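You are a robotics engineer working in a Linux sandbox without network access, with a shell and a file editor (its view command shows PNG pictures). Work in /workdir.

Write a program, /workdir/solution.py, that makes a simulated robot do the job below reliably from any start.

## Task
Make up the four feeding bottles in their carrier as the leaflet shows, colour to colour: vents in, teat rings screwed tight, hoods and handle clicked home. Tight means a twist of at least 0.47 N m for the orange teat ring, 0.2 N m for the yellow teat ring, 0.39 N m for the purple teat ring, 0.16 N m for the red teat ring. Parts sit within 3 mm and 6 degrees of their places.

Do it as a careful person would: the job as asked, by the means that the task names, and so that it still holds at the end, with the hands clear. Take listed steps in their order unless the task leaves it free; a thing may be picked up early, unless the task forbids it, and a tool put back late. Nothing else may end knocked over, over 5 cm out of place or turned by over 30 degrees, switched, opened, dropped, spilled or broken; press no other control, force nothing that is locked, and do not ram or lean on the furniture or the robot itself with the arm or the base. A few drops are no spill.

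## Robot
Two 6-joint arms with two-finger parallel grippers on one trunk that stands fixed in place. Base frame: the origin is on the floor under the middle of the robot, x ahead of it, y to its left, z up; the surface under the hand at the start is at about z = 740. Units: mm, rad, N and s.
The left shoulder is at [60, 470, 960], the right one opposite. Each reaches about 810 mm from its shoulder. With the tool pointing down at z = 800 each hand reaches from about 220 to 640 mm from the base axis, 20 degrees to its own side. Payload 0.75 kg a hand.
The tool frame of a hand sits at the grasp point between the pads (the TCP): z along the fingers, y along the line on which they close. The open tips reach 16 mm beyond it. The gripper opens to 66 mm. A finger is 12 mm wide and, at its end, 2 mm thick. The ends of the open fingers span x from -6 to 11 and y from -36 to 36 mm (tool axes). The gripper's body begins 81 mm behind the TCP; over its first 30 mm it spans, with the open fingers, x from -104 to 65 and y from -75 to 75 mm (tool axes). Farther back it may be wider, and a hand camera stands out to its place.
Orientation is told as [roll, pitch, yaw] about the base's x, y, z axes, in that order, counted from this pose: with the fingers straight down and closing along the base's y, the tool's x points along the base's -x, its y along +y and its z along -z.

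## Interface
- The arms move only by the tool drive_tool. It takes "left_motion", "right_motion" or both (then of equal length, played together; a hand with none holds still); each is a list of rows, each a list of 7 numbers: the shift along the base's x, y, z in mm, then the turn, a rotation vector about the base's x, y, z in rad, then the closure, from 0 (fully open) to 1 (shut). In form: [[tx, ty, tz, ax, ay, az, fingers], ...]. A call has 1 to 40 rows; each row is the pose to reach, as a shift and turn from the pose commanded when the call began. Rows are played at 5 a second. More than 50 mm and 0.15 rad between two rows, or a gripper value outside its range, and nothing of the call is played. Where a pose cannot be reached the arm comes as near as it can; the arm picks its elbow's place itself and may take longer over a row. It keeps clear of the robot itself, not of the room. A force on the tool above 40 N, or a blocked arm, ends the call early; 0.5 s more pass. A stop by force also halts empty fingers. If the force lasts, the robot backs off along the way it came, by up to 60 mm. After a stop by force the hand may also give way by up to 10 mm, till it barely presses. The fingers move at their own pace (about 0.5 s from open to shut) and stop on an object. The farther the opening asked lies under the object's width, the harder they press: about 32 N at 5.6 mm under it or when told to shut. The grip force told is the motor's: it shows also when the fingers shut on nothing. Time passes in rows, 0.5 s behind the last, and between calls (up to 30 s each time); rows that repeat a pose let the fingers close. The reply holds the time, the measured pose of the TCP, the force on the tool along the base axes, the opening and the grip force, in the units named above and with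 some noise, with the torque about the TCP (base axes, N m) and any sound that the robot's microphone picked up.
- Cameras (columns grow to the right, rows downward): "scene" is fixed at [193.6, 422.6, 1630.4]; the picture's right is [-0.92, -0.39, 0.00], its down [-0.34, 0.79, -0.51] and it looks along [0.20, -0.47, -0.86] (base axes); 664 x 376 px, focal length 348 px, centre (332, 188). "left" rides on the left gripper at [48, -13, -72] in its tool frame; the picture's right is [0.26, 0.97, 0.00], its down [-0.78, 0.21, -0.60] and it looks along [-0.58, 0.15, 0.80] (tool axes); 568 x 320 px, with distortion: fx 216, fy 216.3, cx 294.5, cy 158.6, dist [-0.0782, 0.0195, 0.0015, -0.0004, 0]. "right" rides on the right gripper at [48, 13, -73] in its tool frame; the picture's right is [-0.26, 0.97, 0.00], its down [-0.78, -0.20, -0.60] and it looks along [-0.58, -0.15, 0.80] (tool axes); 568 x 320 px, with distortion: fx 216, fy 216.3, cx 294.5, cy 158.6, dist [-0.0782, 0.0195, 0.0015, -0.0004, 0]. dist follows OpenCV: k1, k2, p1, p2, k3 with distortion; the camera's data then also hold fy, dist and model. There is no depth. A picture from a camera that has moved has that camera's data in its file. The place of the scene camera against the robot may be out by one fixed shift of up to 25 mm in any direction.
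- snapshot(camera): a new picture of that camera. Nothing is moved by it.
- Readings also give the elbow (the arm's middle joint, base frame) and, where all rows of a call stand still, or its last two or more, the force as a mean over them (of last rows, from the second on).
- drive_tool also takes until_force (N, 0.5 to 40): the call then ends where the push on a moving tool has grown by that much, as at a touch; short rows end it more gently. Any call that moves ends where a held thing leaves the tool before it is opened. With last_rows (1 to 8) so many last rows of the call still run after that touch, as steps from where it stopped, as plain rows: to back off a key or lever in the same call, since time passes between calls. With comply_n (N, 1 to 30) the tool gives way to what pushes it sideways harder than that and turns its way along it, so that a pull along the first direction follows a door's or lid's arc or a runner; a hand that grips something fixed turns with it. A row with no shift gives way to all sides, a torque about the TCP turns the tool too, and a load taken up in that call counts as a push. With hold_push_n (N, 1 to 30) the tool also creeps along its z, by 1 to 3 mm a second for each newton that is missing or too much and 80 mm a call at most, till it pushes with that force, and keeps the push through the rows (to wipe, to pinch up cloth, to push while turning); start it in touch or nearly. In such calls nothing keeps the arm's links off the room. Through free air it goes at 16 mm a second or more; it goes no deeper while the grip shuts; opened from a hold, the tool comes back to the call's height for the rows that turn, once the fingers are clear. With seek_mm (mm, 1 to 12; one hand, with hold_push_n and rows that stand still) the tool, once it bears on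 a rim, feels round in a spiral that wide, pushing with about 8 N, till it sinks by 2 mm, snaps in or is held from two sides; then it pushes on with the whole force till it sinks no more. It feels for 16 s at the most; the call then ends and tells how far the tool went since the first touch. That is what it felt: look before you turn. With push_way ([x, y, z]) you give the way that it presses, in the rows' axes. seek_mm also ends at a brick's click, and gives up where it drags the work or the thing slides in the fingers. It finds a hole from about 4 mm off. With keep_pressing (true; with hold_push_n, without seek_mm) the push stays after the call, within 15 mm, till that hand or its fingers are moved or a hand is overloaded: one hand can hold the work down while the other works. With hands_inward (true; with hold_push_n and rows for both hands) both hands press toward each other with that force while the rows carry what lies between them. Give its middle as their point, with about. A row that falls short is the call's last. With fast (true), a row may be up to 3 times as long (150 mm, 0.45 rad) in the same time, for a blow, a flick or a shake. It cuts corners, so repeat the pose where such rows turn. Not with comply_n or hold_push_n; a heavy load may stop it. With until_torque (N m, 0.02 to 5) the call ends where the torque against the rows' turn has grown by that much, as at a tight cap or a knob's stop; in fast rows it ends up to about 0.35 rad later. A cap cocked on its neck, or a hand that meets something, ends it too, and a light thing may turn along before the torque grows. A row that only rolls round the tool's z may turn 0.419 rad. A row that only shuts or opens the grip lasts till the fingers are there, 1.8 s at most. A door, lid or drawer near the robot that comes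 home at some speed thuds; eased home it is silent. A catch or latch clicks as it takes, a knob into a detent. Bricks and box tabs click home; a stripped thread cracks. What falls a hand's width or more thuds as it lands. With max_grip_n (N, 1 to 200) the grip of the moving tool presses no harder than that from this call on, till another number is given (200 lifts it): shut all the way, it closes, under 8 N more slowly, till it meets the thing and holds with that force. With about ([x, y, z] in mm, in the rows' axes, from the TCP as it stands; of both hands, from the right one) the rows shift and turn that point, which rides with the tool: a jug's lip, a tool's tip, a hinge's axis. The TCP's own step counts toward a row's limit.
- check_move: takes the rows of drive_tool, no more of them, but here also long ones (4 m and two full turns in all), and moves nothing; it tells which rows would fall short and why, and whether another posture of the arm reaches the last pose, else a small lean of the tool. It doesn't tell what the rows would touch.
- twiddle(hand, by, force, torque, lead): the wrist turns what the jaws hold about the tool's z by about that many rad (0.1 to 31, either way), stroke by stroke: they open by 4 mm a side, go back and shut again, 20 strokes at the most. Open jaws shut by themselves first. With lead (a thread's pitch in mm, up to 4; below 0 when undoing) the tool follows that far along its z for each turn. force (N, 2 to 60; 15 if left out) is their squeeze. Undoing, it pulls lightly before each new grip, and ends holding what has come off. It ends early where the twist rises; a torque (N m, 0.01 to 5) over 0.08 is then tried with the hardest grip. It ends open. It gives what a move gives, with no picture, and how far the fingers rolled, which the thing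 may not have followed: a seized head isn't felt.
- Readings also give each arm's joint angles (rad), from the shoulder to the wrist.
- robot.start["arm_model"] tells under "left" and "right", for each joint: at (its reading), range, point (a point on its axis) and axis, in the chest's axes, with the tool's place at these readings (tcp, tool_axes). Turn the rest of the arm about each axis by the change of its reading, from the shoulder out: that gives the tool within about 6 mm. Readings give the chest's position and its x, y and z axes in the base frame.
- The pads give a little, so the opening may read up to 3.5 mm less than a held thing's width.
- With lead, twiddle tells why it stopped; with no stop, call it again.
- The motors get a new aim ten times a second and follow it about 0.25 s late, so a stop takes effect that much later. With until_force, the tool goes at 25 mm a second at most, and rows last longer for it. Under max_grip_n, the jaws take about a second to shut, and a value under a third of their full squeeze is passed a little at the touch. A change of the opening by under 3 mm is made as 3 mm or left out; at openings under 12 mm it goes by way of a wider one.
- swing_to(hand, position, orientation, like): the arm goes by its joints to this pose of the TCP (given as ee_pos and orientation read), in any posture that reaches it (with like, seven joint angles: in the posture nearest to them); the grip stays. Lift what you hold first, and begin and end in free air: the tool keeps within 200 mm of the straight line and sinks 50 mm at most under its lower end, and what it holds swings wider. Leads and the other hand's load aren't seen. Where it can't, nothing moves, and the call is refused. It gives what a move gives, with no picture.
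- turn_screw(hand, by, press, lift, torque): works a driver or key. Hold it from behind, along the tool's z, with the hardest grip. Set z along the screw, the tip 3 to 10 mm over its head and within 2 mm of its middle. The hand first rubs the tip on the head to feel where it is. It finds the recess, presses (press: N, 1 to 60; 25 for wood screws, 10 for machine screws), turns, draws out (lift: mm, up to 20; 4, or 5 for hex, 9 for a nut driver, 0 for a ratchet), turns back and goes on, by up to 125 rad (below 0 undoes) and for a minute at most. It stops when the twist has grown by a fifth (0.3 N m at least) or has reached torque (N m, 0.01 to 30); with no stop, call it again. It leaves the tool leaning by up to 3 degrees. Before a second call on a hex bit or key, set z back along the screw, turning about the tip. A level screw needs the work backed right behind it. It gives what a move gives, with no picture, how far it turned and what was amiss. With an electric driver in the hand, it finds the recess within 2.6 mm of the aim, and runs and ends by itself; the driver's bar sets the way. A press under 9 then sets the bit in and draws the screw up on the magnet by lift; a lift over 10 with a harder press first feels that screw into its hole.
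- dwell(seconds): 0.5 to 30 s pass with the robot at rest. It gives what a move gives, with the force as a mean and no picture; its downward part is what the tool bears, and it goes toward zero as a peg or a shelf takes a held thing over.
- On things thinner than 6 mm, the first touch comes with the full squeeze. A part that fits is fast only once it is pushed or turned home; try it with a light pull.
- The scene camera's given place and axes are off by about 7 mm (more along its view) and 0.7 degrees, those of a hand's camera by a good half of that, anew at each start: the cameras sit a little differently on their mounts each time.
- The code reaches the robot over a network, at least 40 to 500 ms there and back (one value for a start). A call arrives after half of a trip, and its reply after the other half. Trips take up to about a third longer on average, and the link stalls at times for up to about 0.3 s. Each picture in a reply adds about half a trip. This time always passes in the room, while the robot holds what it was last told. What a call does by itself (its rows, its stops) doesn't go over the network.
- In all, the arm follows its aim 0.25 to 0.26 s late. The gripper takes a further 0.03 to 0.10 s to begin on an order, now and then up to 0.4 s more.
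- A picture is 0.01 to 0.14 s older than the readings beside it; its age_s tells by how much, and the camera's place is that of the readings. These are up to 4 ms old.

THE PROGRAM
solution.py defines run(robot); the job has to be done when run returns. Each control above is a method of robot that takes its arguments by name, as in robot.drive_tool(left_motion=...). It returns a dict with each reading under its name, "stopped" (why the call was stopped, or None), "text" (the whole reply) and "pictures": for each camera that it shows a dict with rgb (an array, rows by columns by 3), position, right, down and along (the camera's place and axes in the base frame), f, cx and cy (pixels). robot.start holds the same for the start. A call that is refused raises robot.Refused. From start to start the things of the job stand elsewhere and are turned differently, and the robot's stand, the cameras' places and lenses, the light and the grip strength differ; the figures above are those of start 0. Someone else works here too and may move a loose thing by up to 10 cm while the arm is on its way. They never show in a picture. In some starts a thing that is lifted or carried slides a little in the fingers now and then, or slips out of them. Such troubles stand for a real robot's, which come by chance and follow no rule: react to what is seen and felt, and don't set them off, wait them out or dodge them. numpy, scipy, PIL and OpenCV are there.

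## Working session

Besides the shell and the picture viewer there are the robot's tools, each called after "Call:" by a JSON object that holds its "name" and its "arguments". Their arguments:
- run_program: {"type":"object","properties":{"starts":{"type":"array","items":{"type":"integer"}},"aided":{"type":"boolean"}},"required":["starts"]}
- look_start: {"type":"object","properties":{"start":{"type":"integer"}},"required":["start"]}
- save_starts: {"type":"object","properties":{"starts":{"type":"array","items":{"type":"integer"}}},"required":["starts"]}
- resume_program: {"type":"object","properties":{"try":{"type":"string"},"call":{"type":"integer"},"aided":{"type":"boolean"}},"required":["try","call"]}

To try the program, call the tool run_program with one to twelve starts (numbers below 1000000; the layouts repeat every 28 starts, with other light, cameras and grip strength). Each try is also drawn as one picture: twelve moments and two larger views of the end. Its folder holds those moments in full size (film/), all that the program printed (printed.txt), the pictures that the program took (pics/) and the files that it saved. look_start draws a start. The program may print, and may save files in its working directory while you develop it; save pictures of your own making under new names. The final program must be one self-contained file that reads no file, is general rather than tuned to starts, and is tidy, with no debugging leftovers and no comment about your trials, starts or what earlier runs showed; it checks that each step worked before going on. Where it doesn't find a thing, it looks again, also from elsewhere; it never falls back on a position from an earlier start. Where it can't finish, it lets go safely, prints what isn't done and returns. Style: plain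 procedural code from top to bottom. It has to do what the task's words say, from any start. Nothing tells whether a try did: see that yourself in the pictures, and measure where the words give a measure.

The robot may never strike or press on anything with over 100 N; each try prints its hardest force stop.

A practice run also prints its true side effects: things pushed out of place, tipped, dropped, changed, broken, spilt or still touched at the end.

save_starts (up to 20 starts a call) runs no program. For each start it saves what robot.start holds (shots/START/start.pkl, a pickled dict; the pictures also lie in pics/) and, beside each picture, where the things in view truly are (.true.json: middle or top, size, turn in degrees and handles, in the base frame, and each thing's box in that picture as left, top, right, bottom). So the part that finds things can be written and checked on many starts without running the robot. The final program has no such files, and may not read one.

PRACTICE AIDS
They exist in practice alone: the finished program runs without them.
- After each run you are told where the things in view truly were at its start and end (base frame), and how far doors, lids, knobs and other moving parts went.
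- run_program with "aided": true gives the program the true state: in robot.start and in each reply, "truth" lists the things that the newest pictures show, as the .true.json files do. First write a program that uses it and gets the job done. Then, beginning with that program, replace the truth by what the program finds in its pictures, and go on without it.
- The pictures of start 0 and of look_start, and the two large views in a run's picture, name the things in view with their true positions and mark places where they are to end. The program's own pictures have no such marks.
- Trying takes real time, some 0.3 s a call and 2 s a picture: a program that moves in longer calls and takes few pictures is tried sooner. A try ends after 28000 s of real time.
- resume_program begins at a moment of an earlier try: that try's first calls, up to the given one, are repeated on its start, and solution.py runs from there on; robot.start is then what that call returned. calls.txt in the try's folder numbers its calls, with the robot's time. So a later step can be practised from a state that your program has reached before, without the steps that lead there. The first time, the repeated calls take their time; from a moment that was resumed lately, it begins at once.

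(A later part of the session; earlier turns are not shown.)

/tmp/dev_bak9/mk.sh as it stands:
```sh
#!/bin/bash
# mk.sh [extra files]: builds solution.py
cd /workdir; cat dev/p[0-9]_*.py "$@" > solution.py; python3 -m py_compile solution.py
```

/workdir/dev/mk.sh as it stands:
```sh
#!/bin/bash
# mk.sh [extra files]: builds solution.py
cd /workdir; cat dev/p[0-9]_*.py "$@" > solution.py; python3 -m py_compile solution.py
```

```bash
cd /workdir/dev; cat p8_carry.py
```

```text
# ---------------------------------------------------------------- taking and placing

# Grips: height on the thing's axis, depth beyond the TCP, width there, opening beforehand, tilts of the hand in degrees.
GRIPS = {'bottle': [(74, 3, 49.6, 66, [88]), (106, 10, 36, 58, range(0, 61, 10)), (70, 4, 49.6, 66, range(0, 61, 15))],
         'capped': [(74, 3, 49.6, 66, [88]), (106, 10, 47, 66, range(0, 61, 10)), (70, 4, 49.6, 66, range(30, 61, 15))],
         'vent': [(73, 8, 35.8, 52, range(0, 101, 10)), (48, 11, 10, 23, [60, 80, 100]), (28, 12, 10, 23, [80, 100])],
         'ring': [(7, 12, 47, 64, range(0, 101, 10))],
         'hood': [(14, 8, 44.5, 60, range(0, 131, 10))],
         'handle': [(187, 8, 16, 40, range(0, 91, 10)), (158, 12, 14, 32, [45, 55, 65]), (146, 12, 14, 32, [35, 45]), (100, 12, 14, 32, [90])]}
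TOP_HEAVY = ('vent', 'handle')
# How far over its seat a thing is let go or pressed, and by how much it may stop short of that.
LAST_STEPS = {'bottle': (-0.5, 4.5), 'vent': (9, 9), 'hood': (4, 9), 'handle': (1, 4.5)}
# How far a seated thing may be off: sideways, in degrees, and upward while it is not pressed home.
LEEWAY = {'bottle': (3.5, 4, 0), 'vent': (3.5, 7, 0), 'ring': (3, 5, 0), 'hood': (3, 8, 6), 'handle': (5, 5, 4)}


def grips_of(thing):
    """Rows of: height, depth, width, opening, tilt, flip."""
    kind = 'capped' if thing['kind'] == 'bottle' and any(t['kind'] == 'ring' for t in riders(thing)) else thing['kind']
    return np.array([(*grip[:4], np.radians(tilt), flip) for grip in GRIPS[kind] for tilt in grip[4] for flip in (0, 1) if tilt or not flip])


def grip_poses(thing):
    """The tool's pose in the thing's axes, for each grip and azimuth."""
    height, depth, _, _, tilt, flip = grips_of(thing).T[..., None]
    R = tool_axes(AZIMUTHS, tilt, flip)
    pad = 0.0 if thing['kind'] == 'ring' else 3.0
    return frame(UP * height[..., None] - pad * R[..., 0] - depth[..., None] * R[..., 2], R)


def grip_costs(hand, thing, pose):
    """The cost of taking or leaving the thing at a pose, for each grip and azimuth."""
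    grips, tools = grips_of(thing), grip_poses(thing)
    if norm(pose[:3, 3] - S[hand]['shoulder']) > 900:
        return np.full(tools.shape[:2], np.inf)
    wide, width = (np.repeat(grips[:, k], len(AZIMUTHS)) for k in (3, 2))
    cost = rate(hand, thing, pose, tools.reshape(-1, 4, 4), wide, width)[0].reshape(tools.shape[:2])
    T = pose @ tools
    cost = cost + 0.8 * np.arccos(np.clip(-T[..., 2, 2], -1, 1)) + 12 * np.abs(T[..., 2, 1]) * (pose[2, 2] < 0.9)
    if thing['kind'] == 'handle':
        cost[(grips[:, :1] > 180) & (np.abs(np.cos(AZIMUTHS)) > 0.01)] = np.inf
    return cost


def leaving_costs(hand, thing, pose):
    """The same for a place where the thing may be turned as suits the arm."""
    cost = grip_costs(hand, thing, pose)
    if thing['kind'] == 'handle':
        return np.minimum(cost, np.roll(cost, len(AZIMUTHS) // 2, 1))
    return np.broadcast_to(cost.min(1, keepdims=True), cost.shape)


def spots_for(thing, lying):
    """Free places on and between the trays where a thing can stand, or lie, while it is gripped anew."""
    if lying and part_on(thing, 'vent') and not part_on(thing, 'ring'):
        return []
    tilt, height = next(rest for rest in RESTS[thing['kind']] if (0 < rest[0] < 3) == lying)
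    left, right = where(the('tray', 'left')), where(the('tray', 'right'))
    points = [apply(left, (50, y, 0)) for y in (0, -70, 70)] + [apply(right, (-20, y, 0)) for y in (0, 70, -70)]
    if not lying:
        points += [apply(left, (x, y, 0)) for x in (72, 40, 5) for y in (-100, 100, -33, 33)]
        points += [apply(right, (x, y, 0)) for x in (-62, 20) for y in (99, 33, -33)]
        points += [share * apply(left, (x, -140, 0)) + (1 - share) * apply(right, (x, 140, 0)) for share in (0.15, 0.85, 0.3, 0.7, 0.5) for x in (-75, 0)]
    solids, spots = solids_but(thing), []
    for point, yaw in product(points, np.arange(0, 6.28, 0.785 if lying else 7)):
        R = rot_z(yaw) @ rot_y(tilt)
        spot = frame(np.r_[point[:2] - R[:2, 2] * thing['bulk'][-1, 2] / 2, floor_under(point) + height], R)
        if gaps(lining(thing, spot), solids).min() > 6 and norm(twist(where(thing), spot)[:3]) > 30:
            spots.append(spot)
    return spots


def holding(hand):
    """Whether the fingers still have the thing, which may have slid till they caught a narrower part of it."""
    thing, opening = held_by(hand), S[hand]['opening']
    if thing is not None and opening < thing['width'] - 7:
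        corners = [(abs(2 * r - opening - 1.5), z) for t in family(thing)
                   for r, z in np.concatenate([part['profile'] for part in t['pieces']]) + (0, (inverse(where(thing)) @ where(t))[2, 3])]
        misfit, height = min([corner for corner in corners if corner[1] > thing['height']], default=(np.inf, 0))
        if misfit < 6 and opening > 10 and S['reply'][hand + '_grip_force'] > 4:
            put(thing, hand, where(thing) @ frame((thing['height'] - height) * UP), SLID)
            thing.update(height=height, width=opening + 1.5)
        else:
            lose(thing)
    return held_by(hand) is not None


def in_the_way(other, lines):
    return clearance(other, S[other]['q'][None], OPEN, arm_solids(OTHER[other], lines))[0] < 5


def approach(hand, goal, lines):
    """Takes an arm to a posture, the other one out of its way and clear of the postures that will follow."""
    if in_the_way(OTHER[hand], lines):
        rest(OTHER[hand])
    return travel(hand, goal) or (not bumped() and rest(OTHER[hand]) and travel(hand, goal))


def watch(hand, point, lines, turn=None):
    """Takes an empty hand to where its camera sees a point, clear of the other arm's postures."""
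    Y = apply(inverse(true_camera(hand, S[hand]['q'])), point)
    in_view = norm(Y) < 480 and abs(Y[0]) < 0.5 * Y[2] and -0.55 < Y[1] / Y[2] < -0.27
    if not (held_by(hand) or in_view and turn is None):
        travel(hand, viewpoint(hand, point, 370, heading(outward(hand, point) + (turn or 0)) * 0.81 - UP * 0.58, lines))


def pick(hand, thing, grip, azimuth):
    """Takes a thing with one of its grips and lifts it free."""
    height, _, width, wide = grips_of(thing)[grip, :4]
    G = grip_poses(thing)[grip, azimuth]
    planned = where(thing)
    lines = rate(hand, thing, planned, G[None], wide, width)[1][0]
    set_opening(hand, wide)
    if not approach(hand, lines[3], lines[[0, 3, 6]]):
        return False
    for back in (BACK, 22):
        loosen(thing, doubt(thing, 3 if back == BACK else 1))
        look(hand)
        if thing['lost'] or norm(twist(planned @ G, where(thing) @ G)[:3]) > 12:
            move(hand, backed(tool(hand), BACK - back))
            return False
        T = backed(where(thing) @ G, 22 * (back == BACK))
        if not move(hand, T, step=20 if back == BACK else 9) or settle(hand, T, 1.0, 2) > 8 or bumped():
            move(hand, backed(where(thing) @ G, BACK))
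            return False
    lift, before = lift_for(thing, where(thing)), where(thing)
    ease(hand)
    set_grip(hand, 0, max_grip_n=12 if thing['kind'] == 'hood' else 200)
    if abs(S[hand]['opening'] - width + 1.5) > 5:
        set_grip(hand, wide)
        move(hand, backed(tool(hand), BACK))
        loosen(thing, doubt(thing, 10))
        look(hand)
        return False
    pose = inverse(tool(hand)) @ before
    point, axis = apply(pose, UP * height), pose[:3, 2]
    R = swing(axis, axis * (1, 0, 1)) @ pose[:3, :3]
    if thing['on'] is not None:
        loosen(root_of(thing), doubt(root_of(thing), 1.5))
    put(thing, hand, tool(hand) @ frame(point * (1, 0, 1) - R[:, 2] * height, R), IN_HAND * 0.6)
    thing.update(grip=(grip, azimuth), height=height, width=width, wide=wide, home=False)
    move(hand, shifted(tool(hand), UP * lift), step=12)
    if holding(hand):
        look(hand)
    return holding(hand)


def let_go(hand, on, pose, sigma):
    thing = held_by(hand)
    set_grip(hand, thing['wide'])
    put(thing, on, pose, sigma)
    move(hand, backed(tool(hand), BACK), step=15)


def ways_to(hand, goal):
    """For each turn of the held thing about its axis at a goal: the turn, its cost and the postures of its lines."""
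    thing = held_by(hand)
    turns = frame(R=rot_z(np.array([0, np.pi]) if thing['kind'] == 'handle' else AZIMUTHS))
    return turns, *rate(hand, thing, goal, turns @ inverse(thing['pose']), thing['wide'], thing['width'])


def hover(hand, on, seat):
    """Brings the held thing over its seat. Gives the tool's pose as a function of the thing's height over the seat."""
    thing = held_by(hand)
    turns, cost, lines = ways_to(hand, base_pose(on) @ seat)
    k = (cost + 0.2 * np.abs(lines[:, 0] - S[hand]['q']).sum(1)).argmin()
    if not (np.isfinite(cost[k]) and approach(hand, lines[k, 6], lines[k, [0, 3, 6]]) and holding(hand)):
        return None
    return lambda height: shifted(base_pose(on) @ seat @ turns[k], UP * height) @ inverse(thing['pose']) if held_by(hand) else tool(hand)


def aim_at(hand, aim, height, on, deep=False):
    """Looks with both hands and sets the held thing right at a height over its seat.

    Where the seat lies deep between the bottles, the other hand looks along both lanes between them."""
    thing, other = held_by(hand), OTHER[hand]
    lines = joints_for(hand, np.array([aim(0), backed(aim(0), BACK), aim(height / 2), aim(height + 5)]), S[hand]['q'][4])
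    point = (aim(height + (80 if deep else 13)) @ thing['pose'])[:3, 3]
    lane = (np.arctan2(*where(on)[1::-1, 0]) - outward(other, point)) % (np.pi / 2)
    turns = sorted((lane, lane - np.pi / 2) if deep else (0.6, -0.6),
                   key=lambda turn: abs(heading(outward(other, point) + turn) @ tool(hand)[:3, 1]))
    watch(other, point, lines, turns[0] if deep else None)
    loosen(thing, IN_HAND * 0.7)
    loosen(root_of(on), doubt(root_of(on), 1.5))
    if deep:
        look(other)
        watch(other, point, lines, turns[1])
        turns = [turns[1] / 2]
    for _ in range(3):
        look(hand)
        look(other)
        while thing['support'] < 0.4 and turns and holding(hand) and not held_by(other):
            watch(other, point, lines, turns.pop())
            look(other)
        off = twist(tool(hand), aim(height))
        if root_of(on)['lost'] or not holding(hand) or norm(off[:3]) > 30:
            return False
        settle(hand, aim(height))
        if norm(off[:2]) < 3 and norm(off[3:5]) < 2:
            break
    return holding(hand)


def line_up(hand, aim, height):
    """Friction makes a hand stray as it starts down, so it comes down to a height again and again till the held thing's foot arrives in line.

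    Gives the aim that did so."""
    thing, shift = held_by(hand), np.zeros(3)
    for k in range(8):
        move(hand, shifted(aim(height + 10), shift))
        move(hand, shifted(aim(height), shift), step=6, free=False)
        off = (where(thing) - aim(0) @ thing['pose'])[:3, 3] * (1, 1, 0)
        if not holding(hand) or norm(off) < 1.3 + 0.15 * k:
            break
        shift -= 0.6 * off
    return lambda height: shifted(aim(height), shift)


def lower(hand, aim, height, step=6, short=4.5):
    """Lowers the held thing; tells whether it got there."""
    moved = move(hand, aim(height), step=step, free=False)
    return moved and tool(hand)[2, 3] - aim(height)[2, 3] < short and holding(hand)


def went_in(hand, aim):
    """Looks whether the foot of the held thing is in its seat."""
    thing = held_by(hand)
    loosen(thing, IN_HAND)
    look(hand)
    look(OTHER[hand])
    return holding(hand) and thing['support'] > 0.4 and norm((where(thing) - aim(0) @ thing['pose'])[:2, 3]) < 7


def place(hand, on, seat, click=False):
    """Puts the held thing on a seat, which is given in the axes of the thing that it goes on, or on a free spot."""
    thing = held_by(hand)
    lift, entry = lift_for(thing, base_pose(on) @ seat), lift_for(thing, base_pose(on) @ seat, 3) - 12
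    last, short = LAST_STEPS[thing['kind']] if on else (-0.5, 8)
    deep = on is not None and thing['kind'] == 'handle'
    aim = hover(hand, on, seat)
    if aim is None or deep and not (aim_at(hand, aim, lift, on) and move(hand, aim(entry + 12), step=15) and holding(hand)):
        return False
    S['snapped'] = False
    for _ in range(3):
        if on is None:
            look(hand)
            settle(hand, aim(entry + 6), 1.2, 2)
        elif not aim_at(hand, aim, entry + 7, on, deep):
            break
        if lower(hand, line_up(hand, aim, entry + 4) if deep else aim, max(entry - 9, last)) and lower(hand, aim, last, 10, short):
            settle(hand, aim(last), 1.5, 1)
            if click and holding(hand):
                set_grip(hand, 0, max_grip_n=200)
                thing['home'] = push_home(hand, aim(last - 3), (10, 18, 24, 28))
            if holding(hand) and (thing['home'] or not deep or went_in(hand, aim)):
                pose = aim(0) @ thing['pose']
                if on is None:
                    let_go(hand, None, shifted(pose, (where(thing) - pose)[:3, 3] * (1, 1, 0)), np.zeros(6))
                else:
                    let_go(hand, on, pose, SEATED)
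                loosen(root_of(thing), doubt(root_of(thing), 2))
                return True
        move(hand, shifted(tool(hand), UP * (aim(entry + 10) - tool(hand))[2, 3]), step=12)
        if not holding(hand):
            return False
    if deep and holding(hand):
        move(hand, shifted(tool(hand), UP * (lift - entry)), step=15)
    return False


def best_grip(costs):
    """The cost, hand, grip and azimuth of the cheapest entry."""
    return min(((cost.min(), hand, *np.unravel_index(cost.argmin(), cost.shape)) for hand, cost in costs.items()), key=lambda o: o[0])


def best_detour(thing, first, wanted):
    """The cheapest way by a spot: its cost, the first hand, grip and azimuth, and the spot."""
    best = (np.inf,)
    for lying in (False, True)[thing['kind'] in TOP_HEAVY:]:
        for spot in spots_for(thing, lying):
            if best[0] < (12 if lying else 6):
                break
            there = {hand: leaving_costs(hand, thing, spot) for hand in HANDS}
            onward = best_grip({hand: there[hand] + wanted[hand] for hand in HANDS})[0]
            cost, *how = best_grip({hand: there[hand] + first[hand] for hand in HANDS})
            best = min(best, (cost + min(onward, 40 + 20 * lying) + 3 + 3 * lying, *how, spot), key=lambda o: o[0])
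    return best


def take(thing, wanted):
    """Gets a thing into a hand with a grip for which wanted(hand) tells a finite cost; gives that hand."""
    refused = {hand: np.zeros(grip_poses(thing).shape[:2]) for hand in HANDS}
    unsure = False
    for _ in range(8):
        if thing['on'] in HANDS:
            holding(thing['on'])
        if thing['lost'] and (not search(lambda: not thing['lost'], where(thing)[:3, 3]) or thing['on'] is not None):
            return None
        if thing['on'] is None and (unsure or lies(thing)):
            inspect(thing)
            if thing['lost']:
                continue
        onward = {hand: wanted(hand) for hand in HANDS}
        if thing['on'] in HANDS:
            first = {hand: refused[hand] + np.inf for hand in HANDS}
            first[thing['on']][thing['grip']] = 0
        else:
            first = {hand: grip_costs(hand, thing, where(thing)) + refused[hand] + (np.inf if held_by(hand) else 0) for hand in HANDS}
        plan = (*best_grip({hand: first[hand] + onward[hand] for hand in HANDS}), None)
        if plan[0] > 9 and not (thing['on'] in HANDS and np.isfinite(plan[0])):
            plan = min(plan, best_detour(thing, first, onward), key=lambda o: o[0])
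        if not np.isfinite(plan[0]):
            if unsure or thing['on'] is not None:
                return None
            unsure = True
            continue
        _, hand, grip, azimuth, spot = plan
        if thing['on'] != hand and not pick(hand, thing, grip, azimuth):
            refused[hand][grip, np.arange(azimuth - 2, azimuth + 3) % len(AZIMUTHS)] += 2
        elif spot is None:
            return hand
        elif place(hand, None, spot):
            look(hand)
    return None


def confirm(thing, seat, hand):
    """Looks whether a thing sits on its seat; if not, it counts as loose. One that was heard to snap in has only to be near it."""
    seen = 0
    for k, (viewer, turn) in enumerate(((hand, None), (OTHER[hand], None), (hand, 0.0), (hand, 1.0), (hand, -1.0))):
        if turn is None:
            look(viewer)
        elif not view_from(viewer, apply(where(thing), UP * thing['bulk'][-1, 2]), 220, turn, 0.7):
            continue
        seen += thing['support'] > 0.5
        if seen and k > 0:
            break
    shift, tilt, proud = LEEWAY[thing['kind']]
    top, height = UP * thing['bulk'][-1, 2], thing['pose'][2, 3] - seat[2, 3]
    turn = np.arcsin(min(abs(thing['pose'][:3, 0] @ seat[:3, 1]), 1)) * (thing['kind'] == 'handle')
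    misfit = max(norm((apply(thing['pose'], top) - apply(seat, top))[:2]) / (shift + 1.5), height / (shift + proud), -height / (shift + 3),
                 np.degrees(max(angle(thing['pose'][:3, 2], seat[:3, 2]), turn)) / tilt)
    if misfit < 3 if thing['home'] else seen and misfit < 1:
        pose = frame(seat[:3, 3] + UP * np.clip(height, 0, proud), swing(thing['pose'][:3, 2], seat[:3, 2]) @ thing['pose'][:3, :3])
        put(thing, thing['on'], base_pose(thing['on']) @ pose, standing(0.7))
        thing['home'] |= thing['kind'] in ('bottle', 'vent')
        return True
    put(thing, None, where(thing), UNSEATED)
    thing.update(lost=not seen, home=False)
    return False


def put_down(hand):
    """Stands or lays what a hand holds on a free spot."""
    if not holding(hand):
        return True
    look(hand)
    thing = held_by(hand)
    spots = [(ways_to(hand, spot)[1].min() + (8 if lying else 30 * (thing['kind'] in TOP_HEAVY)), spot)
             for lying in (False, True) for spot in spots_for(thing, lying)]
    for cost, spot in sorted(spots, key=lambda o: o[0])[:4]:
        if np.isfinite(cost) and holding(hand) and place(hand, None, spot):
            look(hand)
    return held_by(hand) is None


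def bring(thing, on, seat, click=False):
    """Takes a thing from wherever it is and seats it; where that fails twice, it is gripped anew."""
    if thing['on'] is on and confirm(thing, seat, nearer_hand(where(thing)[:3, 3])):
        return True
    for attempt in range(5):
        if root_of(on)['lost'] and not search(lambda: not root_of(on)['lost'], where(on)[:3, 3]):
            return False
        hand = take(thing, lambda hand: leaving_costs(hand, thing, where(on) @ seat))
        if hand is None:
            return False
        if place(hand, on, seat, click) and confirm(thing, seat, hand):
            return True
        if attempt % 2 and holding(hand) and (thing['kind'] != 'handle' or astray(thing)):
            put_down(hand)
    return False
```

```bash
cd /workdir/dev; cat p9_ring.py p9_z.py
```

```text
# ---------------------------------------------------------------- screwing a ring on

TWISTS = {'orange': 0.47, 'yellow': 0.2, 'purple': 0.39, 'red': 0.16}
ROLL = 2.8
BY_BAND, BY_RING = (0, 0), (2, 0)
THREAD = 9.5


def first_grip(thing, only):
    """Costs that allow nothing but the first of a thing's grips, and that with one hand."""
    shape = grip_poses(thing).shape[:2]
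    return lambda hand: np.where((np.arange(shape[0])[:, None] == 0) & (hand == only), np.zeros(shape), np.inf)


def ring_posture(bottle_pose, hold, height, roll):
    """The right arm's posture that has the ring in line with the bottle at a height over its foot; hold is the ring's pose in the hand."""
    T = bottle_pose @ frame(UP * height) @ inverse(hold)
    for _ in range(2):
        q = joints_for('right', T, 1)
        T = bottle_pose @ frame(R=rot_z(-S['right']['sign'] * (roll - q[..., 5]))) @ np.linalg.inv(bottle_pose) @ T
    return joints_for('right', T, 1)


def station(bottle, hold):
    """The left arm's posture that holds the bottle low and where the right hand can turn the ring on it."""
    x, y, z, turn = (a.ravel() for a in np.meshgrid(np.arange(260, 500, 20), np.arange(-240, 121, 30), TRAY + np.array([25, 55, 100, 150, 190]), np.arange(-0.9, 0.91, 0.3)))
    here = where(bottle)
    azimuth = np.arctan2(y - S['left']['shoulder'][1], x - S['left']['shoulder'][0]) + turn
    righting = swing(here[:3, 2], UP)
    along = righting @ tool('left')[:3, 2]
    poses = frame(np.c_[x, y, z], rot_z(azimuth - np.arctan2(along[1], along[0])) @ righting @ here[:3, :3])
    left, cost = postures('left', (poses @ inverse(bottle['pose']))[:, None])
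    right = [ring_posture(poses, hold, height, 0.0) for height in (95, 150)]
    front = apply(inverse(S['desk']), poses[:, :3, 3])[:, 0]
    cost = cost + 0.5 * (strain(right[0]) + strain(right[1])) + (z - TRAY) / 60 + 3 * ramp(front, -70, -150)
    solids = solids_but(bottle, held_by('right'))
    order = np.argsort(cost)[:np.isfinite(cost).sum()]
    for some in (order[k:k + 40] for k in range(0, len(order), 40)):
        gap = clearance('left', left[some, 0], S['left']['opening'], solids, load_balls('left'))
        for roll in np.arange(-2.8, 2.9, 0.7):
            gap = np.minimum(gap, clearance('right', right[0][some] + (0, 0, 0, 0, 0, roll), OPEN, solids))
        if (gap > 15).any():
            return left[some[gap > 15][0], 0]
    return None


def astray(thing):
    """Whether a held part has slid too far in the fingers, or the bottle has tipped toward the left hand, where the right one would graze it."""
    if thing['on'] not in HANDS:
        return False
    point = UP * grips_of(thing)[thing['grip'][0], 0]
    off = norm(apply(grip_poses(thing)[thing['grip']] @ thing['pose'], point) - point)
    return off > (9 if thing['kind'] == 'bottle' else 6) or thing['on'] == 'left' and thing['pose'][2, 2] < -0.11


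def ring_height(bottle, hold):
    return (inverse(where(bottle)) @ tool('right') @ hold)[2, 3]


def felt_twist():
    """The torque against tightening, the wrist's own friction included."""
    return -float(read_pose(S['reply'], 'right')[:3, 2] @ S['reply']['right_torque'])


def turn_ring(axis, hold, heights, roll, **options):
    """Rolls the right wrist to an angle, round a fixed axis and from one height on it to another."""
    start = S['right']['q'][5]
    shares = np.linspace(0, 1, 2 + int(abs(roll - start) / 0.14))[1:]
    path = [ring_posture(axis, hold, np.interp(s, (0, 1), heights), start + s * (roll - start)) for s in shares]
    return follow('right', path, free=False, **options)


def land_ring(bottle, ring):
    """Brings the ring down over the bottle's neck. Gives the bottle's pose before they touched."""
    def over(pose, height):
        return true_tool('right', ring_posture(pose, ring['pose'], height, -ROLL))

    above = over(where(bottle), 150)
    if not travel('right', joints_for('right', shifted(above, -30 * above[:3, 0]), 1)):
        return None
    loosen(bottle, IN_HAND * 0.7)
    loosen(ring, IN_HAND * 0.3)
    look('right')
    look('left')
    move('right', over(where(bottle), 150), over(where(bottle), 126), step=15)
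    for aside, direction in ((0, 0), (0, 0), (1.8, 0), (1.8, 2.1), (1.8, 4.2)):
        look('left')
        look('right')
        if not (holding('left') and holding('right')) or astray(bottle) or astray(ring):
            break
        axis = shifted(where(bottle), aside * heading(direction))
        for _ in range(5):
            if norm(twist(tool('right'), over(axis, 124))[:2]) < 1.1:
                break
            move('right', over(axis, 124))
        move('right', over(axis, 109), step=4, free=False)
        if ring_height(bottle, ring['pose']) < 114:
            move('right', over(axis, 101), step=4, free=False)
            if ring_height(bottle, ring['pose']) < 110:
                return axis
        move('right', over(axis, 128), step=8)
        loosen(bottle, IN_HAND * 0.7)
    move('right', shifted(tool('right'), 20 * UP))
    return None


def release_ring(bottle, ring, axis, hold):
    """Lets go of the ring on the bottle and finds both anew."""
    if not holding('left'):
        return
    height = ring_height(bottle, hold)
    moved = (tool('right') @ hold)[:3, 3] - apply(where(bottle), UP * height)
    put(bottle, 'left', shifted(where(bottle), moved * ramp(norm(moved), 2, 5)), IN_HAND * (1 + norm(moved) / 8))
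    lean_on('right', ring_posture(axis, hold, height, S['right']['q'][5]), np.zeros(3), 1)
    set_grip('right', OPEN, max_grip_n=200)
    put(ring, bottle, where(bottle) @ (RING_SEAT if ring['home'] else frame(UP * height)), np.array([0.3, 0.3, 1.5, 1.0, 1.0, 0]))
    look('right')
    look('left')


def start_thread(bottle, ring):
    """Sets the ring on and gives it its first turn; takes it off again if it binds."""
    axis, hold = land_ring(bottle, ring), ring['pose']
    if axis is None:
        return False
    for roll in np.linspace(-ROLL, ROLL, 4)[1:]:
        if not turn_ring(axis, hold, (96, 96), roll, until_torque=0.25):
            turn_ring(axis, hold, (104, 112), -ROLL, until_torque=0.5)
            move('right', shifted(tool('right'), 35 * UP), step=5, until_force=12)
            if ring_height(bottle, hold) > 120 or not holding('right'):
                return False
            break
        S['frictions'].append(felt_twist())
    ring['turned'] = S['right']['q'][5] + ROLL
    release_ring(bottle, ring, axis, hold)
    return holding('left')


def twist_on(needed, before):
    """Twists the ring on in ever smaller steps, till it has twice taken the needed torque with some to spare, or takes no more.

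    Gives the torques between ring and bottle, each the mean of what both hands felt."""
    goal, felt, peak = 1.15 * needed + 0.06, [0.0], S['right']['q'][5]
    while sorted(before + felt)[-2] < goal and S['right']['q'][5] < min(peak + 0.1, ROLL + 0.15):
        step = np.clip((goal - max(before + felt)) / (5 * needed), 0.025, 0.15)
        if not (drive('right', [command('right') + (0, 0, 0, 0, 0, step)] * 3) and holding('left')):
            break
        felt.append((felt_twist() - np.median(S['frictions']) - S['reply']['left_torque'][2] - 0.01) / 2)
        peak = S['right']['q'][5] if felt[-1] == max(felt) else peak
    return felt


def leave_to_right(bottle, ring, hold):
    """The left hand lets go and leaves the bottle to the right one, which has it by the ring."""
    drive('right', [S['right']['q'] - sag('right', S['right']['q'])] * 2)
    set_grip('left', OPEN)
    put(bottle, 'right', tool('right') @ hold @ inverse(RING_SEAT), IN_HAND * 1.5)
    put(ring, bottle, where(bottle) @ RING_SEAT, standing(0.5))
    bottle.update(grip=BY_RING, height=106, width=47, wide=OPEN, lost=False)
    look('left')


def renew_grip(bottle, ring, hold):
    """The left hand takes the bottle afresh while the right one has it by the ring."""
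    height, depth, width = grips_of(bottle)[0, :3]
    leave_to_right(bottle, ring, hold)
    settle('left', shifted(tool('left'), apply(where(bottle), UP * height) - apply(tool('left'), (3, 0, depth))), 1.2)
    set_grip('left', 0)
    put(bottle, 'left', where(bottle), IN_HAND)
    bottle.update(grip=BY_BAND, height=height, width=width)


def tighten(bottle, ring, hold):
    """Gives the torque that the ring has taken. Where the bottle slips too soon, it is gripped afresh."""
    needed, felt = TWISTS[ring['colour']], [0.0]
    drive('right', [command('right')] * 3, max_grip_n=200)
    for attempt in range(4):
        if attempt:
            renew_grip(bottle, ring, hold)
        felt += twist_on(needed, felt)
        taken = np.mean(sorted(felt)[-2:])
        if not (0.3 < taken < needed + 0.07 and S['right']['q'][5] < ROLL - 0.1 and holding('left')):
            break
    return taken


def run_down(bottle, ring):
    """One more stroke: runs the ring down in a light grip and, once it sits, tightens it in a hard one.

    A ring that resists elsewhere than at the end of its thread has to do so again in another grip."""
    hold, height = inverse(grip_poses(ring)[0, 0]), ring['pose'][2, 3] - 3
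    start, end = -1.2 if ring['resisted'] else -ROLL, ROLL - 0.6
    drive('right', [np.r_[command('right')[:5], start]])
    look('right')
    axis = where(bottle)
    settle('right', true_tool('right', ring_posture(axis, hold, height, start)), 1.5)
    hold, taken = hold @ frame(UP * 3), 0.0
    for _ in range(4):
        set_grip('right', 0, max_grip_n=8)
        heights = height - 0.6 * (np.array([S['right']['q'][5], end]) - start)
        if S['right']['opening'] < 42 or turn_ring(axis, hold, heights, end, until_torque=0.07) or not holding('left'):
            break
        taken = tighten(bottle, ring, hold)
        if taken > 0.1 or S['right']['q'][5] > end - 0.2:
            break
    resists = taken > TWISTS[ring['colour']] + 0.02
    ring['turned'] += S['right']['q'][5] - start
    ring['home'] = resists and (ring['resisted'] or abs(ring['turned'] - THREAD) < 0.9)
    ring['resisted'] = resists
    if S['right']['opening'] > 42 and (not holding('left') or ring['home'] and suits_right_hand(bottle)):
        leave_to_right(bottle, ring, hold)
        move('left', backed(tool('left'), BACK + 20))
        look('left')
    else:
        release_ring(bottle, ring, axis, hold)


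def suits_right_hand(bottle):
    seat = where(the('carrier')) @ socket_seat(bottle['colour'])
    return leaving_costs('right', bottle, seat)[BY_RING] + 1 < leaving_costs('left', bottle, seat)[BY_BAND]


def hold_out(bottle, ring):
    """Takes the bottle with the left hand and the ring with the right one, and holds the bottle ready."""
    for part in (ring, bottle):
        if astray(part):
            put_down(part['on'])
    parts = [(bottle, 'left')] + [(ring, 'right')] * (ring['on'] is not bottle)
    if not (all(vented(bottle) and take(part, first_grip(part, hand)) for part, hand in parts) and bottle['on'] == 'left' and vented(bottle)):
        return False
    left = station(bottle, ring['pose'] if ring['on'] == 'right' else inverse(grip_poses(ring)[0, 0]))
    return left is not None and approach('left', left, left[None]) and holding('left')


def screw_ring(ring):
    bottle = the('bottle', ring['colour'])
    for _ in range(4):
        if not hold_out(bottle, ring):
            return False
        if ring['on'] is bottle:
            if not travel('right', ring_posture(where(bottle), inverse(grip_poses(ring)[0, 0]), 150, -ROLL)):
                continue
        elif not start_thread(bottle, ring):
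            continue
        for _ in range(4):
            if holding('left') and not ring['home'] and not astray(bottle):
                run_down(bottle, ring)
        if held_by('right') is None:
            move('right', backed(tool('right'), 75))
            rest('right')
        if ring['home']:
            return True
    return False


# ---------------------------------------------------------------- the job

def seat_bottle(bottle):
    return bring(bottle, the('carrier'), socket_seat(bottle['colour']))


def loose_vents():
    return [t for t in things('vent') if not isinstance(t['on'], dict) and not t['lost']]


def fit_vent(bottle):
    if part_on(bottle, 'vent'):
        return bring(part_on(bottle, 'vent'), bottle, VENT_SEAT)
    if not search(loose_vents, where(the('tray', 'left'))[:3, 3]):
        return False
    onward = np.minimum(leaving_costs('left', loose_vents()[0], where(bottle) @ VENT_SEAT), 50)
    vent = min(loose_vents(), key=lambda t: np.minimum(grip_costs('left', t, where(t)) + onward, 100).min() + t['misses'])
    vent['misses'] += 3
    return bring(vent, bottle, VENT_SEAT)


def press(thing, height):
    """Presses on a thing's top with the shut fingertips until it snaps in."""
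    azimuth, tilt, flip = (a.ravel() for a in np.meshgrid(AZIMUTHS[::2], np.radians(np.arange(0, 61, 10)), (0, 1)))
    R = tool_axes(azimuth, tilt, flip)
    corner = np.where(tilt == 0, 3.4, np.where(flip, -1.6, 8.4))
    tools = frame(UP * height - corner[:, None] * R[..., 0] - 16.3 * R[..., 2], R)
    options = {hand: rate(hand, thing, where(thing), shifted(tools, 4 * UP), 0, 0) for hand in HANDS}
    cost, hand, k = best_grip({hand: cost + 2 * tilt + 0.2 * np.abs(q[:, 0] - S[hand]['q']).sum(1) for hand, (cost, q) in options.items()})
    lines = options[hand][1][k]
    if not (np.isfinite(cost) and approach(hand, lines[2], lines[[0, 3]])):
        return False
    look(hand)
    set_opening(hand, 0)
    settle(hand, shifted(where(thing) @ tools[k], 8 * UP), 1.0)
    S['snapped'] = False
    thing['home'] = push_home(hand, where(thing) @ tools[k], (10, 18, 24, 29, 33, 36))
    move(hand, shifted(tool(hand), 15 * UP), backed(shifted(tool(hand), 15 * UP), 45))
    set_grip(hand, OPEN)
    loosen(thing, np.array([0.5, 0.5, 2.0, 1.0, 1.0, 0]))
    return hand


def click_on(thing, on, seat, height):
    """Seats a thing that snaps in and presses on it if it has not done so in the grip. If that fails too, it counts as loose."""
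    if thing['on'] is not on and not bring(thing, on, seat, True):
        return False
    hand = not thing['home'] and press(thing, height)
    if hand and confirm(thing, seat, hand) and not thing['home']:
        put(thing, None, where(thing), UNSEATED)
    return thing['home']


def click_hood(hood):
    return click_on(hood, the('ring', hood['colour']), HOOD_SEAT, 48)


def click_handle(handle):
    """Where no hand can both take the handle and set it in the right way round, it first stands it in turned."""
    def cost(seat):
        return best_grip({hand: taking[hand] + leaving_costs(hand, handle, where(carrier) @ seat) for hand in HANDS})[0]

    carrier = the('carrier')
    if handle['on'] is None and upright(handle):
        taking = {hand: grip_costs(hand, handle, where(handle)) for hand in HANDS}
        if cost(HANDLE_SEAT) > 8:
            turned = min((HANDLE_SEAT @ frame(UP, rot_z(a)) for a in AZIMUTHS[3:36:3]), key=cost)
            if cost(turned) < 8 and bring(handle, carrier, turned):
                put(handle, None, where(handle), doubt(handle, 2))
    return click_on(handle, carrier, HANDLE_SEAT, 194)


def far_first(kind, hand):
    carrier = where(the('carrier'))
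    return sorted(things(kind), key=lambda t: -norm((carrier @ socket_seat(t['colour']))[:3, 3] - S[hand]['shoulder']))


def open_steps():
    """What is still to do, in the leaflet's order: a description, the step, the thing that it is about, and whether it can begin."""
    bottles, rings, hoods = far_first('bottle', 'left'), far_first('ring', 'left'), far_first('hood', 'right')
    steps = [('is not in its socket', seat_bottle, t, True) for t in bottles if not t['home']]
    steps += [('has no vent', fit_vent, t, t['home'] and not part_on(t, 'ring')) for t in bottles if not vented(t)]
    steps += [('is not screwed tight', screw_ring, t, vented(the('bottle', t['colour']))) for t in rings if not t['home']]
    steps += [('is not clicked home', click_hood, t, the('ring', t['colour'])['home'] and the('bottle', t['colour'])['home'])
              for t in hoods if not t['home']]
    steps += [('is not clicked home', click_handle, t, True) for t in things('handle') if not t['home']]
    return [('the %s %s' % (thing['name'], words), step, thing, ready) for words, step, thing, ready in steps]


def work():
    """Takes the first open step again and again; one that has failed five times is left out."""
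    failures = []
    for _ in range(80):
        steps = [(words, step, thing) for words, step, thing, ready in open_steps() if ready and failures.count(words) < 5]
        if not steps:
            break
        words, step, thing = steps[0]
        if not (all(put_down(hand) for hand in HANDS if held_by(hand) is not thing) and step(thing)):
            failures.append(words)


def run(robot):
    begin(robot)
    if not survey():
        print('Nothing is done. Not found:', ', '.join(missing(set(RESTS))))
        return
    work()
    for hand in HANDS:
        put_down(hand)
        rest(hand)
    for words, *_ in open_steps():
        print('Not done:', words)
```

```bash
sleep 240; cat /tmp/dryall.txt; cd /workdir/dev; cat dbg.py x20.py tail.py ev.sh
```

```text
== 18 OK {pick: 26, call: 402, t: 1042, look: 204, swing: 10} cpu 93
   Ve:l73/60f Ve:l73/40f Ve:l73/80f Ve:l48/100f ~ Ve:l73/80 pBo:r106/20 ~ pBo:l74/88 pRi:r7/20f ~ pRi:r7/0 ~ pBo:r106/20 rBo:l74/88<6> rRi:r7/0 oBo:r106/10 ~ SHORT HO SHORT rHo:r14/50 yHo:r14/30f pHo:
== 21 OK {pick: 25, call: 387, t: 1027, look: 199, swing: 10} cpu 75
   Ve:l73/20 Ve:l73/0 Ve:l73/90 Ve:l28/80f ~ Ve:l73/70 LONG oBo:l106/0 ~ SHORT HO SHORT SHORT rHo:r14/40f yHo:r14/20f pHo:r14/20f oHo:r14/0 Ha:r187/50f
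== 24 OK {pick: 25, call: 396, t: 1074, look: 199, swing: 10} cpu 79
   Ve:l73/0 Ve:l73/80f Ve:l73/70 Ve:l73/80 LONG SHORT LONG SHORT pHo:l14/40f rHo:r14/40f oHo:r14/30f yHo:r14/20f Ha:r158/55f
== 26 OK {pick: 25, call: 389, t: 1021, look: 202, swing: 10} cpu 71
   Ve:l73/30 Ve:l28/80f ~ Ve:l73/40 Ve:l73/50f Ve:l73/100<9> LONG rBo:l106/20 ~ SHORT HO SHORT SHORT oHo:r14/40 pHo:r14/20f yHo:r14/20f rHo:r14/0 Ha:r187/50f
== 15 OK {pick: 23, call: 365, t: 973, look: 189, swing: 10} cpu 67
   Ve:l73/20 Ve:l73/60 Ve:l73/100 Ve:l73/90<8> rBo:l106/20 ~ SHORT HO pBo:l106/0 ~ SHORT HO SHORT SHORT yHo:r14/30 oHo:r14/20 rHo:r14/10 pHo:r14/0 Ha:r187/70f
== 16 OK {pick: 26, call: 409, t: 1078, look: 210, swing: 10} cpu 89
   Ve:r73/40 Ve:l28/80f ~ Ve:l73/40 Ve:l73/90 Ve:l28/80<10> ~ Ve:l73/80 pBo:r106/20 ~ SHORT ~ pBo:r106/20 oBo:r106/10 ~ SHORT HO SHORT SHORT rHo:r14/30f pHo:r14/20f yHo:r14/10f oHo:r14/0 Ha:r187/60f


# ---- dev only
import pickle, time, os, sys, functools
np.set_printoptions(precision=1,suppress=True,linewidth=220)
cv2.setNumThreads(1)
class Abort(Exception): pass
class Spy:
    def __init__(s,r): s.r=r; s.start=r.start; s.Refused=r.Refused; s.n=0; s.truth=r.start.get('truth'); s.t=0
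    def __getattr__(s,name):
        def f(**k):
            if s.t>LIMIT[0] or LIMIT[1]<0: checkpoint('abort'); raise Abort()
            try: r=getattr(s.r,name)(**k); s.n+=1
            except s.Refused as e: s.n+=1; say('!! REFUSED',name,str(e)[:300]); raise
            if 'time_s' in r: s.t=r['time_s']
            if name=='snapshot': s.truth=r.get('truth'); s.pic=r['pictures']
            else:
                extra=[l for l in r['text'].split('\n') if l and not l.startswith(('left_','right_','chest','time_s','left joints','right joints',' stops so','stops so'))]
                if extra or name!='drive_tool': say('!!',name[:5],*[e[:330] for e in extra])
            return r
        return f
DEPTH=[0]; LIMIT=[3000,12]
def say(*a): print(f"[{S['robot'].n} {S['robot'].t:.0f}]"+' '*DEPTH[0],*a,file=open('log.txt','a'))
def brief(h,tag=''):
    r=S['reply']; T=tool(h)
    say(f"{tag} p={T[:3,3]} F={np.array(r.get(h+'_mean force',r[h+'_ft_force']))} T={r[h+'_torque']} op={r[h+'_opening']} gf={r[h+'_grip_force']}")
def state(): return {k:v for k,v in S.items() if k not in('robot',)}
def checkpoint(name):
    d=state(); d={**d,**{h:{k:v for k,v in S[h].items() if k!='rays'} for h in HANDS}}
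    pickle.dump((d,S['robot'].n),open(f"ck_{S['robot'].n}_{name}.pkl",'wb'))
def restore(robot,path):
    if not path.endswith('pkl'): import glob; path=glob.glob('/workdir/runs/%s/ck_%s_*.pkl'%tuple(path.split(':')))[0]
    d,n=pickle.load(open(path,'rb')); S.clear(); S.update(d); S['robot']=robot; robot.n=n
    if 'left_ee_pos' in robot.start: take_readings(robot.start)
TRUE={'carrier':('bottle carrier',18),'bottle':('banded',56),'ring':('teat ring',28.5),'hood':('hood',24),'vent':('vent',37.2),'handle':('handle',97)}
FIT=[np.zeros(3)]
def matches():
    for t in S['things']:
        if t['kind'] not in TRUE: continue
        key,h=TRUE[t['kind']]; T=where(t); c=apply(T,(0,0,h))
        cand=[u for u in S['robot'].truth or [] if key in u['name'] and (t['colour'] is None or t['colour'] in u['name'])]
        u=min(cand,key=lambda u:norm(c-u['centre'])) if cand else None
        if u and t['kind']=='vent' and norm(c-u['centre'])>30 and not t['shown']: u=None
        yield t,T,c,u
def errors():
    out=[]; M=list(matches()); A=lambda c:np.array([[1,0,-c[1]/300],[0,1,(c[0]-450)/300]])
    good=[(A(c),(c-u['centre'])[:2]) for t,T,c,u in M if u and t['on'] is None and t['support']>.5 and t['kind']!='vent' and norm(c-u['centre'])<20]
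    if good:
        J=np.concatenate([g[0] for g in good]+[np.eye(3)*.7]); r=np.concatenate([g[1] for g in good]+[FIT[0]*.7]); FIT[0]=np.linalg.lstsq(J,r,rcond=None)[0]
    for t,T,c,u in M:
        e=''
        if u:
            d=c-u['centre']-np.r_[A(c)@FIT[0],0]; dt=np.degrees(angle(T[:3,2],UP))-u['tilt']
            if norm(d)>2.2 or abs(dt)>3 or t['on'] in HANDS: e='(%d,%d,%d|%d)'%(*np.round(d),round(dt))
        if (t['shown'] and t['support']<.5) or t['lost'] or (e and (t['on'] in HANDS or t['support']>0 or norm(d)>6)):
            out.append((t['colour'] or '')[:1]+t['kind'][0].upper()+('a' if t['kind']=='handle' else '')+('*' if t['on'] in HANDS else '')+('!' if t['lost'] else '')+'%d'%min(9,t['support']*10)+e)
    return 'ok%d '%sum(t['support']>=.5 for t in S['things'])+' '.join(out)
def short(a):
    if isinstance(a,dict): return a.get('name','{}')
    if isinstance(a,np.ndarray): return str(a[:3,3]) if a.shape==(4,4) else str(a) if a.size<7 else 'arr'
    if isinstance(a,(tuple,list)): return '('+','.join(short(x) for x in a[:4])+')'
    if callable(a): return 'fn'
    return '%.2f'%a if isinstance(a,float) else str(a)
def trace(name,before=True,ck=False):
    f=globals()[name]
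    def g(*a,**k):
        if ck and DEPTH[0]<=ck-1: checkpoint(name)
        if before: say(name,*[short(x) for x in a])
        DEPTH[0]+=1; t=time.process_time()
        try: r=f(*a,**k)
        finally: DEPTH[0]-=1
        if r is False or r is None and name in('route','viewpoint'): LIMIT[1]-=name!='viewpoint'; say(name,'FAILED',*([] if before else [short(x) for x in a]))
        return r
    globals()[name]=g
_look=look
def look(hand):
    t=time.process_time(); before=pickle.dumps({**state(),**{h:{k:v for k,v in S[h].items() if k!='rays'} for h in HANDS}}); v=_look(hand)
    p=dict(S['robot'].pic[hand]); p['rgb']=cv2.imencode('.png',p['rgb'])[1]
    os.makedirs('looks',exist_ok=True); pickle.dump((hand,p,before,S['robot'].truth),open(f"looks/{S['robot'].n}.pkl",'wb'))
    say('look',hand[0],'%.1fs'%(time.process_time()-t),errors()); return v
_settle=settle
def settle(hand,T,*a,**k):
    d0=twist(tool(hand),T); n=S['robot'].n; r=_settle(hand,T,*a,**k); d=twist(tool(hand),T)
    if norm(d[:3])>1.3: say('settle',d0[:3],'->',d,S['robot'].n-n)
    return r
for _n in('route','viewpoint'): trace(_n,False)
for _n in('seat_bottle','fit_vent','screw_ring','click_hood','click_handle'):
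    if _n in globals(): trace(_n,True,1)
for _n in('pick','place','rest','confirm','press'): trace(_n)
for _n in('hover','aim_at','travel','take','approach'): trace(_n,False)
_lower=lower
def lower(hand,aim,height,*a):
    r=_lower(hand,aim,height,*a); say('lower %.0f'%height,twist(aim(height),tool(hand))[:3],np.array(S['reply'][hand+'_ft_force']),r); return r
_set_grip=set_grip
def set_grip(hand,o,**k):
    r=_set_grip(hand,o,**k)
    if o==0: say('shut',hand[0],S['reply'][hand+'_opening'],S['reply'][hand+'_grip_force'])
    return r
_pick=pick
def pick(hand,thing,grip,az):
    g=grips_of(thing)[grip]; say('grip h%.0f tilt %.0f flip %d'%(g[0],np.degrees(g[4]),g[5])); return _pick(hand,thing,grip,az)
_confirm=confirm
def confirm(thing,seat,hand):
    global put
    p=put
    def q(t,*a): say('seen at',t['pose'][:3,3]-seat[:3,3],t['pose'][:2,2]*57); return p(t,*a)
    put=lambda t,*a:(q if t is thing and sys._getframe(1).f_code.co_name=='confirm' else p)(t,*a)
    try: return _confirm(thing,seat,hand)
    finally: put=p
for _n in('land_ring','start_thread','tighten','run_down','leave_to_right','renew_grip','lose','release_ring','hold_out','put_down','search'): trace(_n)
_felt=felt_twist
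def felt_twist():
    v=_felt(); b=held_by('left'); say('twist %.2f q5 %.2f left %.2f'%(v,S['right']['q'][5],S['reply']['left_torque'][2]),apply(inverse(where(b)),tool('right')[:3,3]) if b else '',S['right']['opening']); return v
_lean=lean_on
def lean_on(hand,q,force,*a):
    r=_lean(hand,q,force,*a)
    if force[2]: say("lean %.0f"%force[2],twist(sys._getframe(1).f_locals.get("T",true_tool(hand,q)),tool(hand))[:3],np.array(S['reply'][hand+'_ft_force']),r)
    return r
_turn=turn_ring
def turn_ring(axis,hold,heights,roll,**k):
    b=held_by('left'); rel=lambda:(inverse(where(b))@tool('right')@hold)[:3,3] if b else ''; a=rel(); r=_turn(axis,hold,heights,roll,**k); say('turn',a,'->',rel(),'q5 %.2f'%S['right']['q'][5],r); return r
_tighten=tighten
def tighten(b,r,h):
    v=_tighten(b,r,h); say('taken %.2f'%v,r['name']); return v
_astray=astray
def astray(t):
    v=_astray(t)
    if v: say('ASTRAY',t['name'],t['pose'][:3,3],t['pose'][:3,2]*57)
    return v
_lower2=lower
def lower(hand,aim,height,*a):
    t=held_by(hand)
    if t is not None and t['kind']=='handle': say('foot',(where(t)-where(the('carrier')))[:3,3])
    return _lower2(hand,aim,height,*a)
trace('line_up')
_follow=follow
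def follow(hand,path,free=True,**o):
    A=S[hand]; q0,l0,c0=A['q'].copy(),A['lag'].copy(),command(hand); aims=aims_for(hand,path+path[-1:]); r=_follow(hand,path,free,**o); R=S['reply']
    pickle.dump(dict(n=S['robot'].n,hand=hand,q0=q0,lag0=l0,c0=c0,path=np.array(path),aims=np.array(aims),q=A['q'].copy(),lag=A['lag'].copy(),free=free,done=r,held=held_by(hand) is not None,F=R[hand+'_ft_force'],T=R[hand+'_torque'],by=sys._getframe(2).f_code.co_name),open('moves.pkl','ab'))
    return r
_whole=run
def run(robot):
    robot=Spy(robot); LIMIT[:]=[2600,30]; _whole(robot); checkpoint('end'); print('t %.0f calls %d cpu %.0f'%(robot.t,robot.n,time.process_time()))

_run=run
def run(robot):
    try: _run(robot)
    except Abort: print('ABORT')
    except Exception:
        import traceback; open('trace.txt','w').write(traceback.format_exc()); print(traceback.format_exc()[-500:]); checkpoint('crash')
#!/bin/bash
# ev.sh run : events of each start
for d in /workdir/runs/$1_start*; do echo "== $(basename $d) $(grep -c ' pick [lr]' $d/log.txt) picks; taken $(grep -o 'taken [0-9.-]* [a-z]' $d/log.txt | sed 's/taken //; s/ //' | tr '\n' ' ') $(grep -o 'hardest press[^:]*: [0-9]*' $d/log.txt | tail -1 | sed 's/.*: /arm /')"
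grep -E 'FAILED|ASTRAY| lose |renew_grip|left the tool|passed its|leant|blocked|thud|crack|REFUSED|out of reach| press ' $d/log.txt | grep -v 'viewpoint FAILED' | grep -v 'hardest press of base, trunk or arm so far: [0-9.]* N$' | sed -E 's/ +/ /g; s/^\[([0-9]+) [0-9]+\]/\1/; s/FAILED/!/; s/hardest press[^N]*N//; s/; the commanded.*//; s/drive stopped in row//; s/\[[^]]*\]//g; s/ arr| fn//g' | cut -c1-70 | tr '\n' ';' | cut -c1-${W:-700}; echo; done
```

```bash
cd /workdir/dev; ./mk.sh dev/dbg.py dev/x20.py dev/tail.py; rm -rf /tmp/dev_bak10; cp -r /workdir/dev /tmp/dev_bak10; df -h /workdir | tail -1
```

```text
/dev/vda        252G   13G   69G  16% /
```

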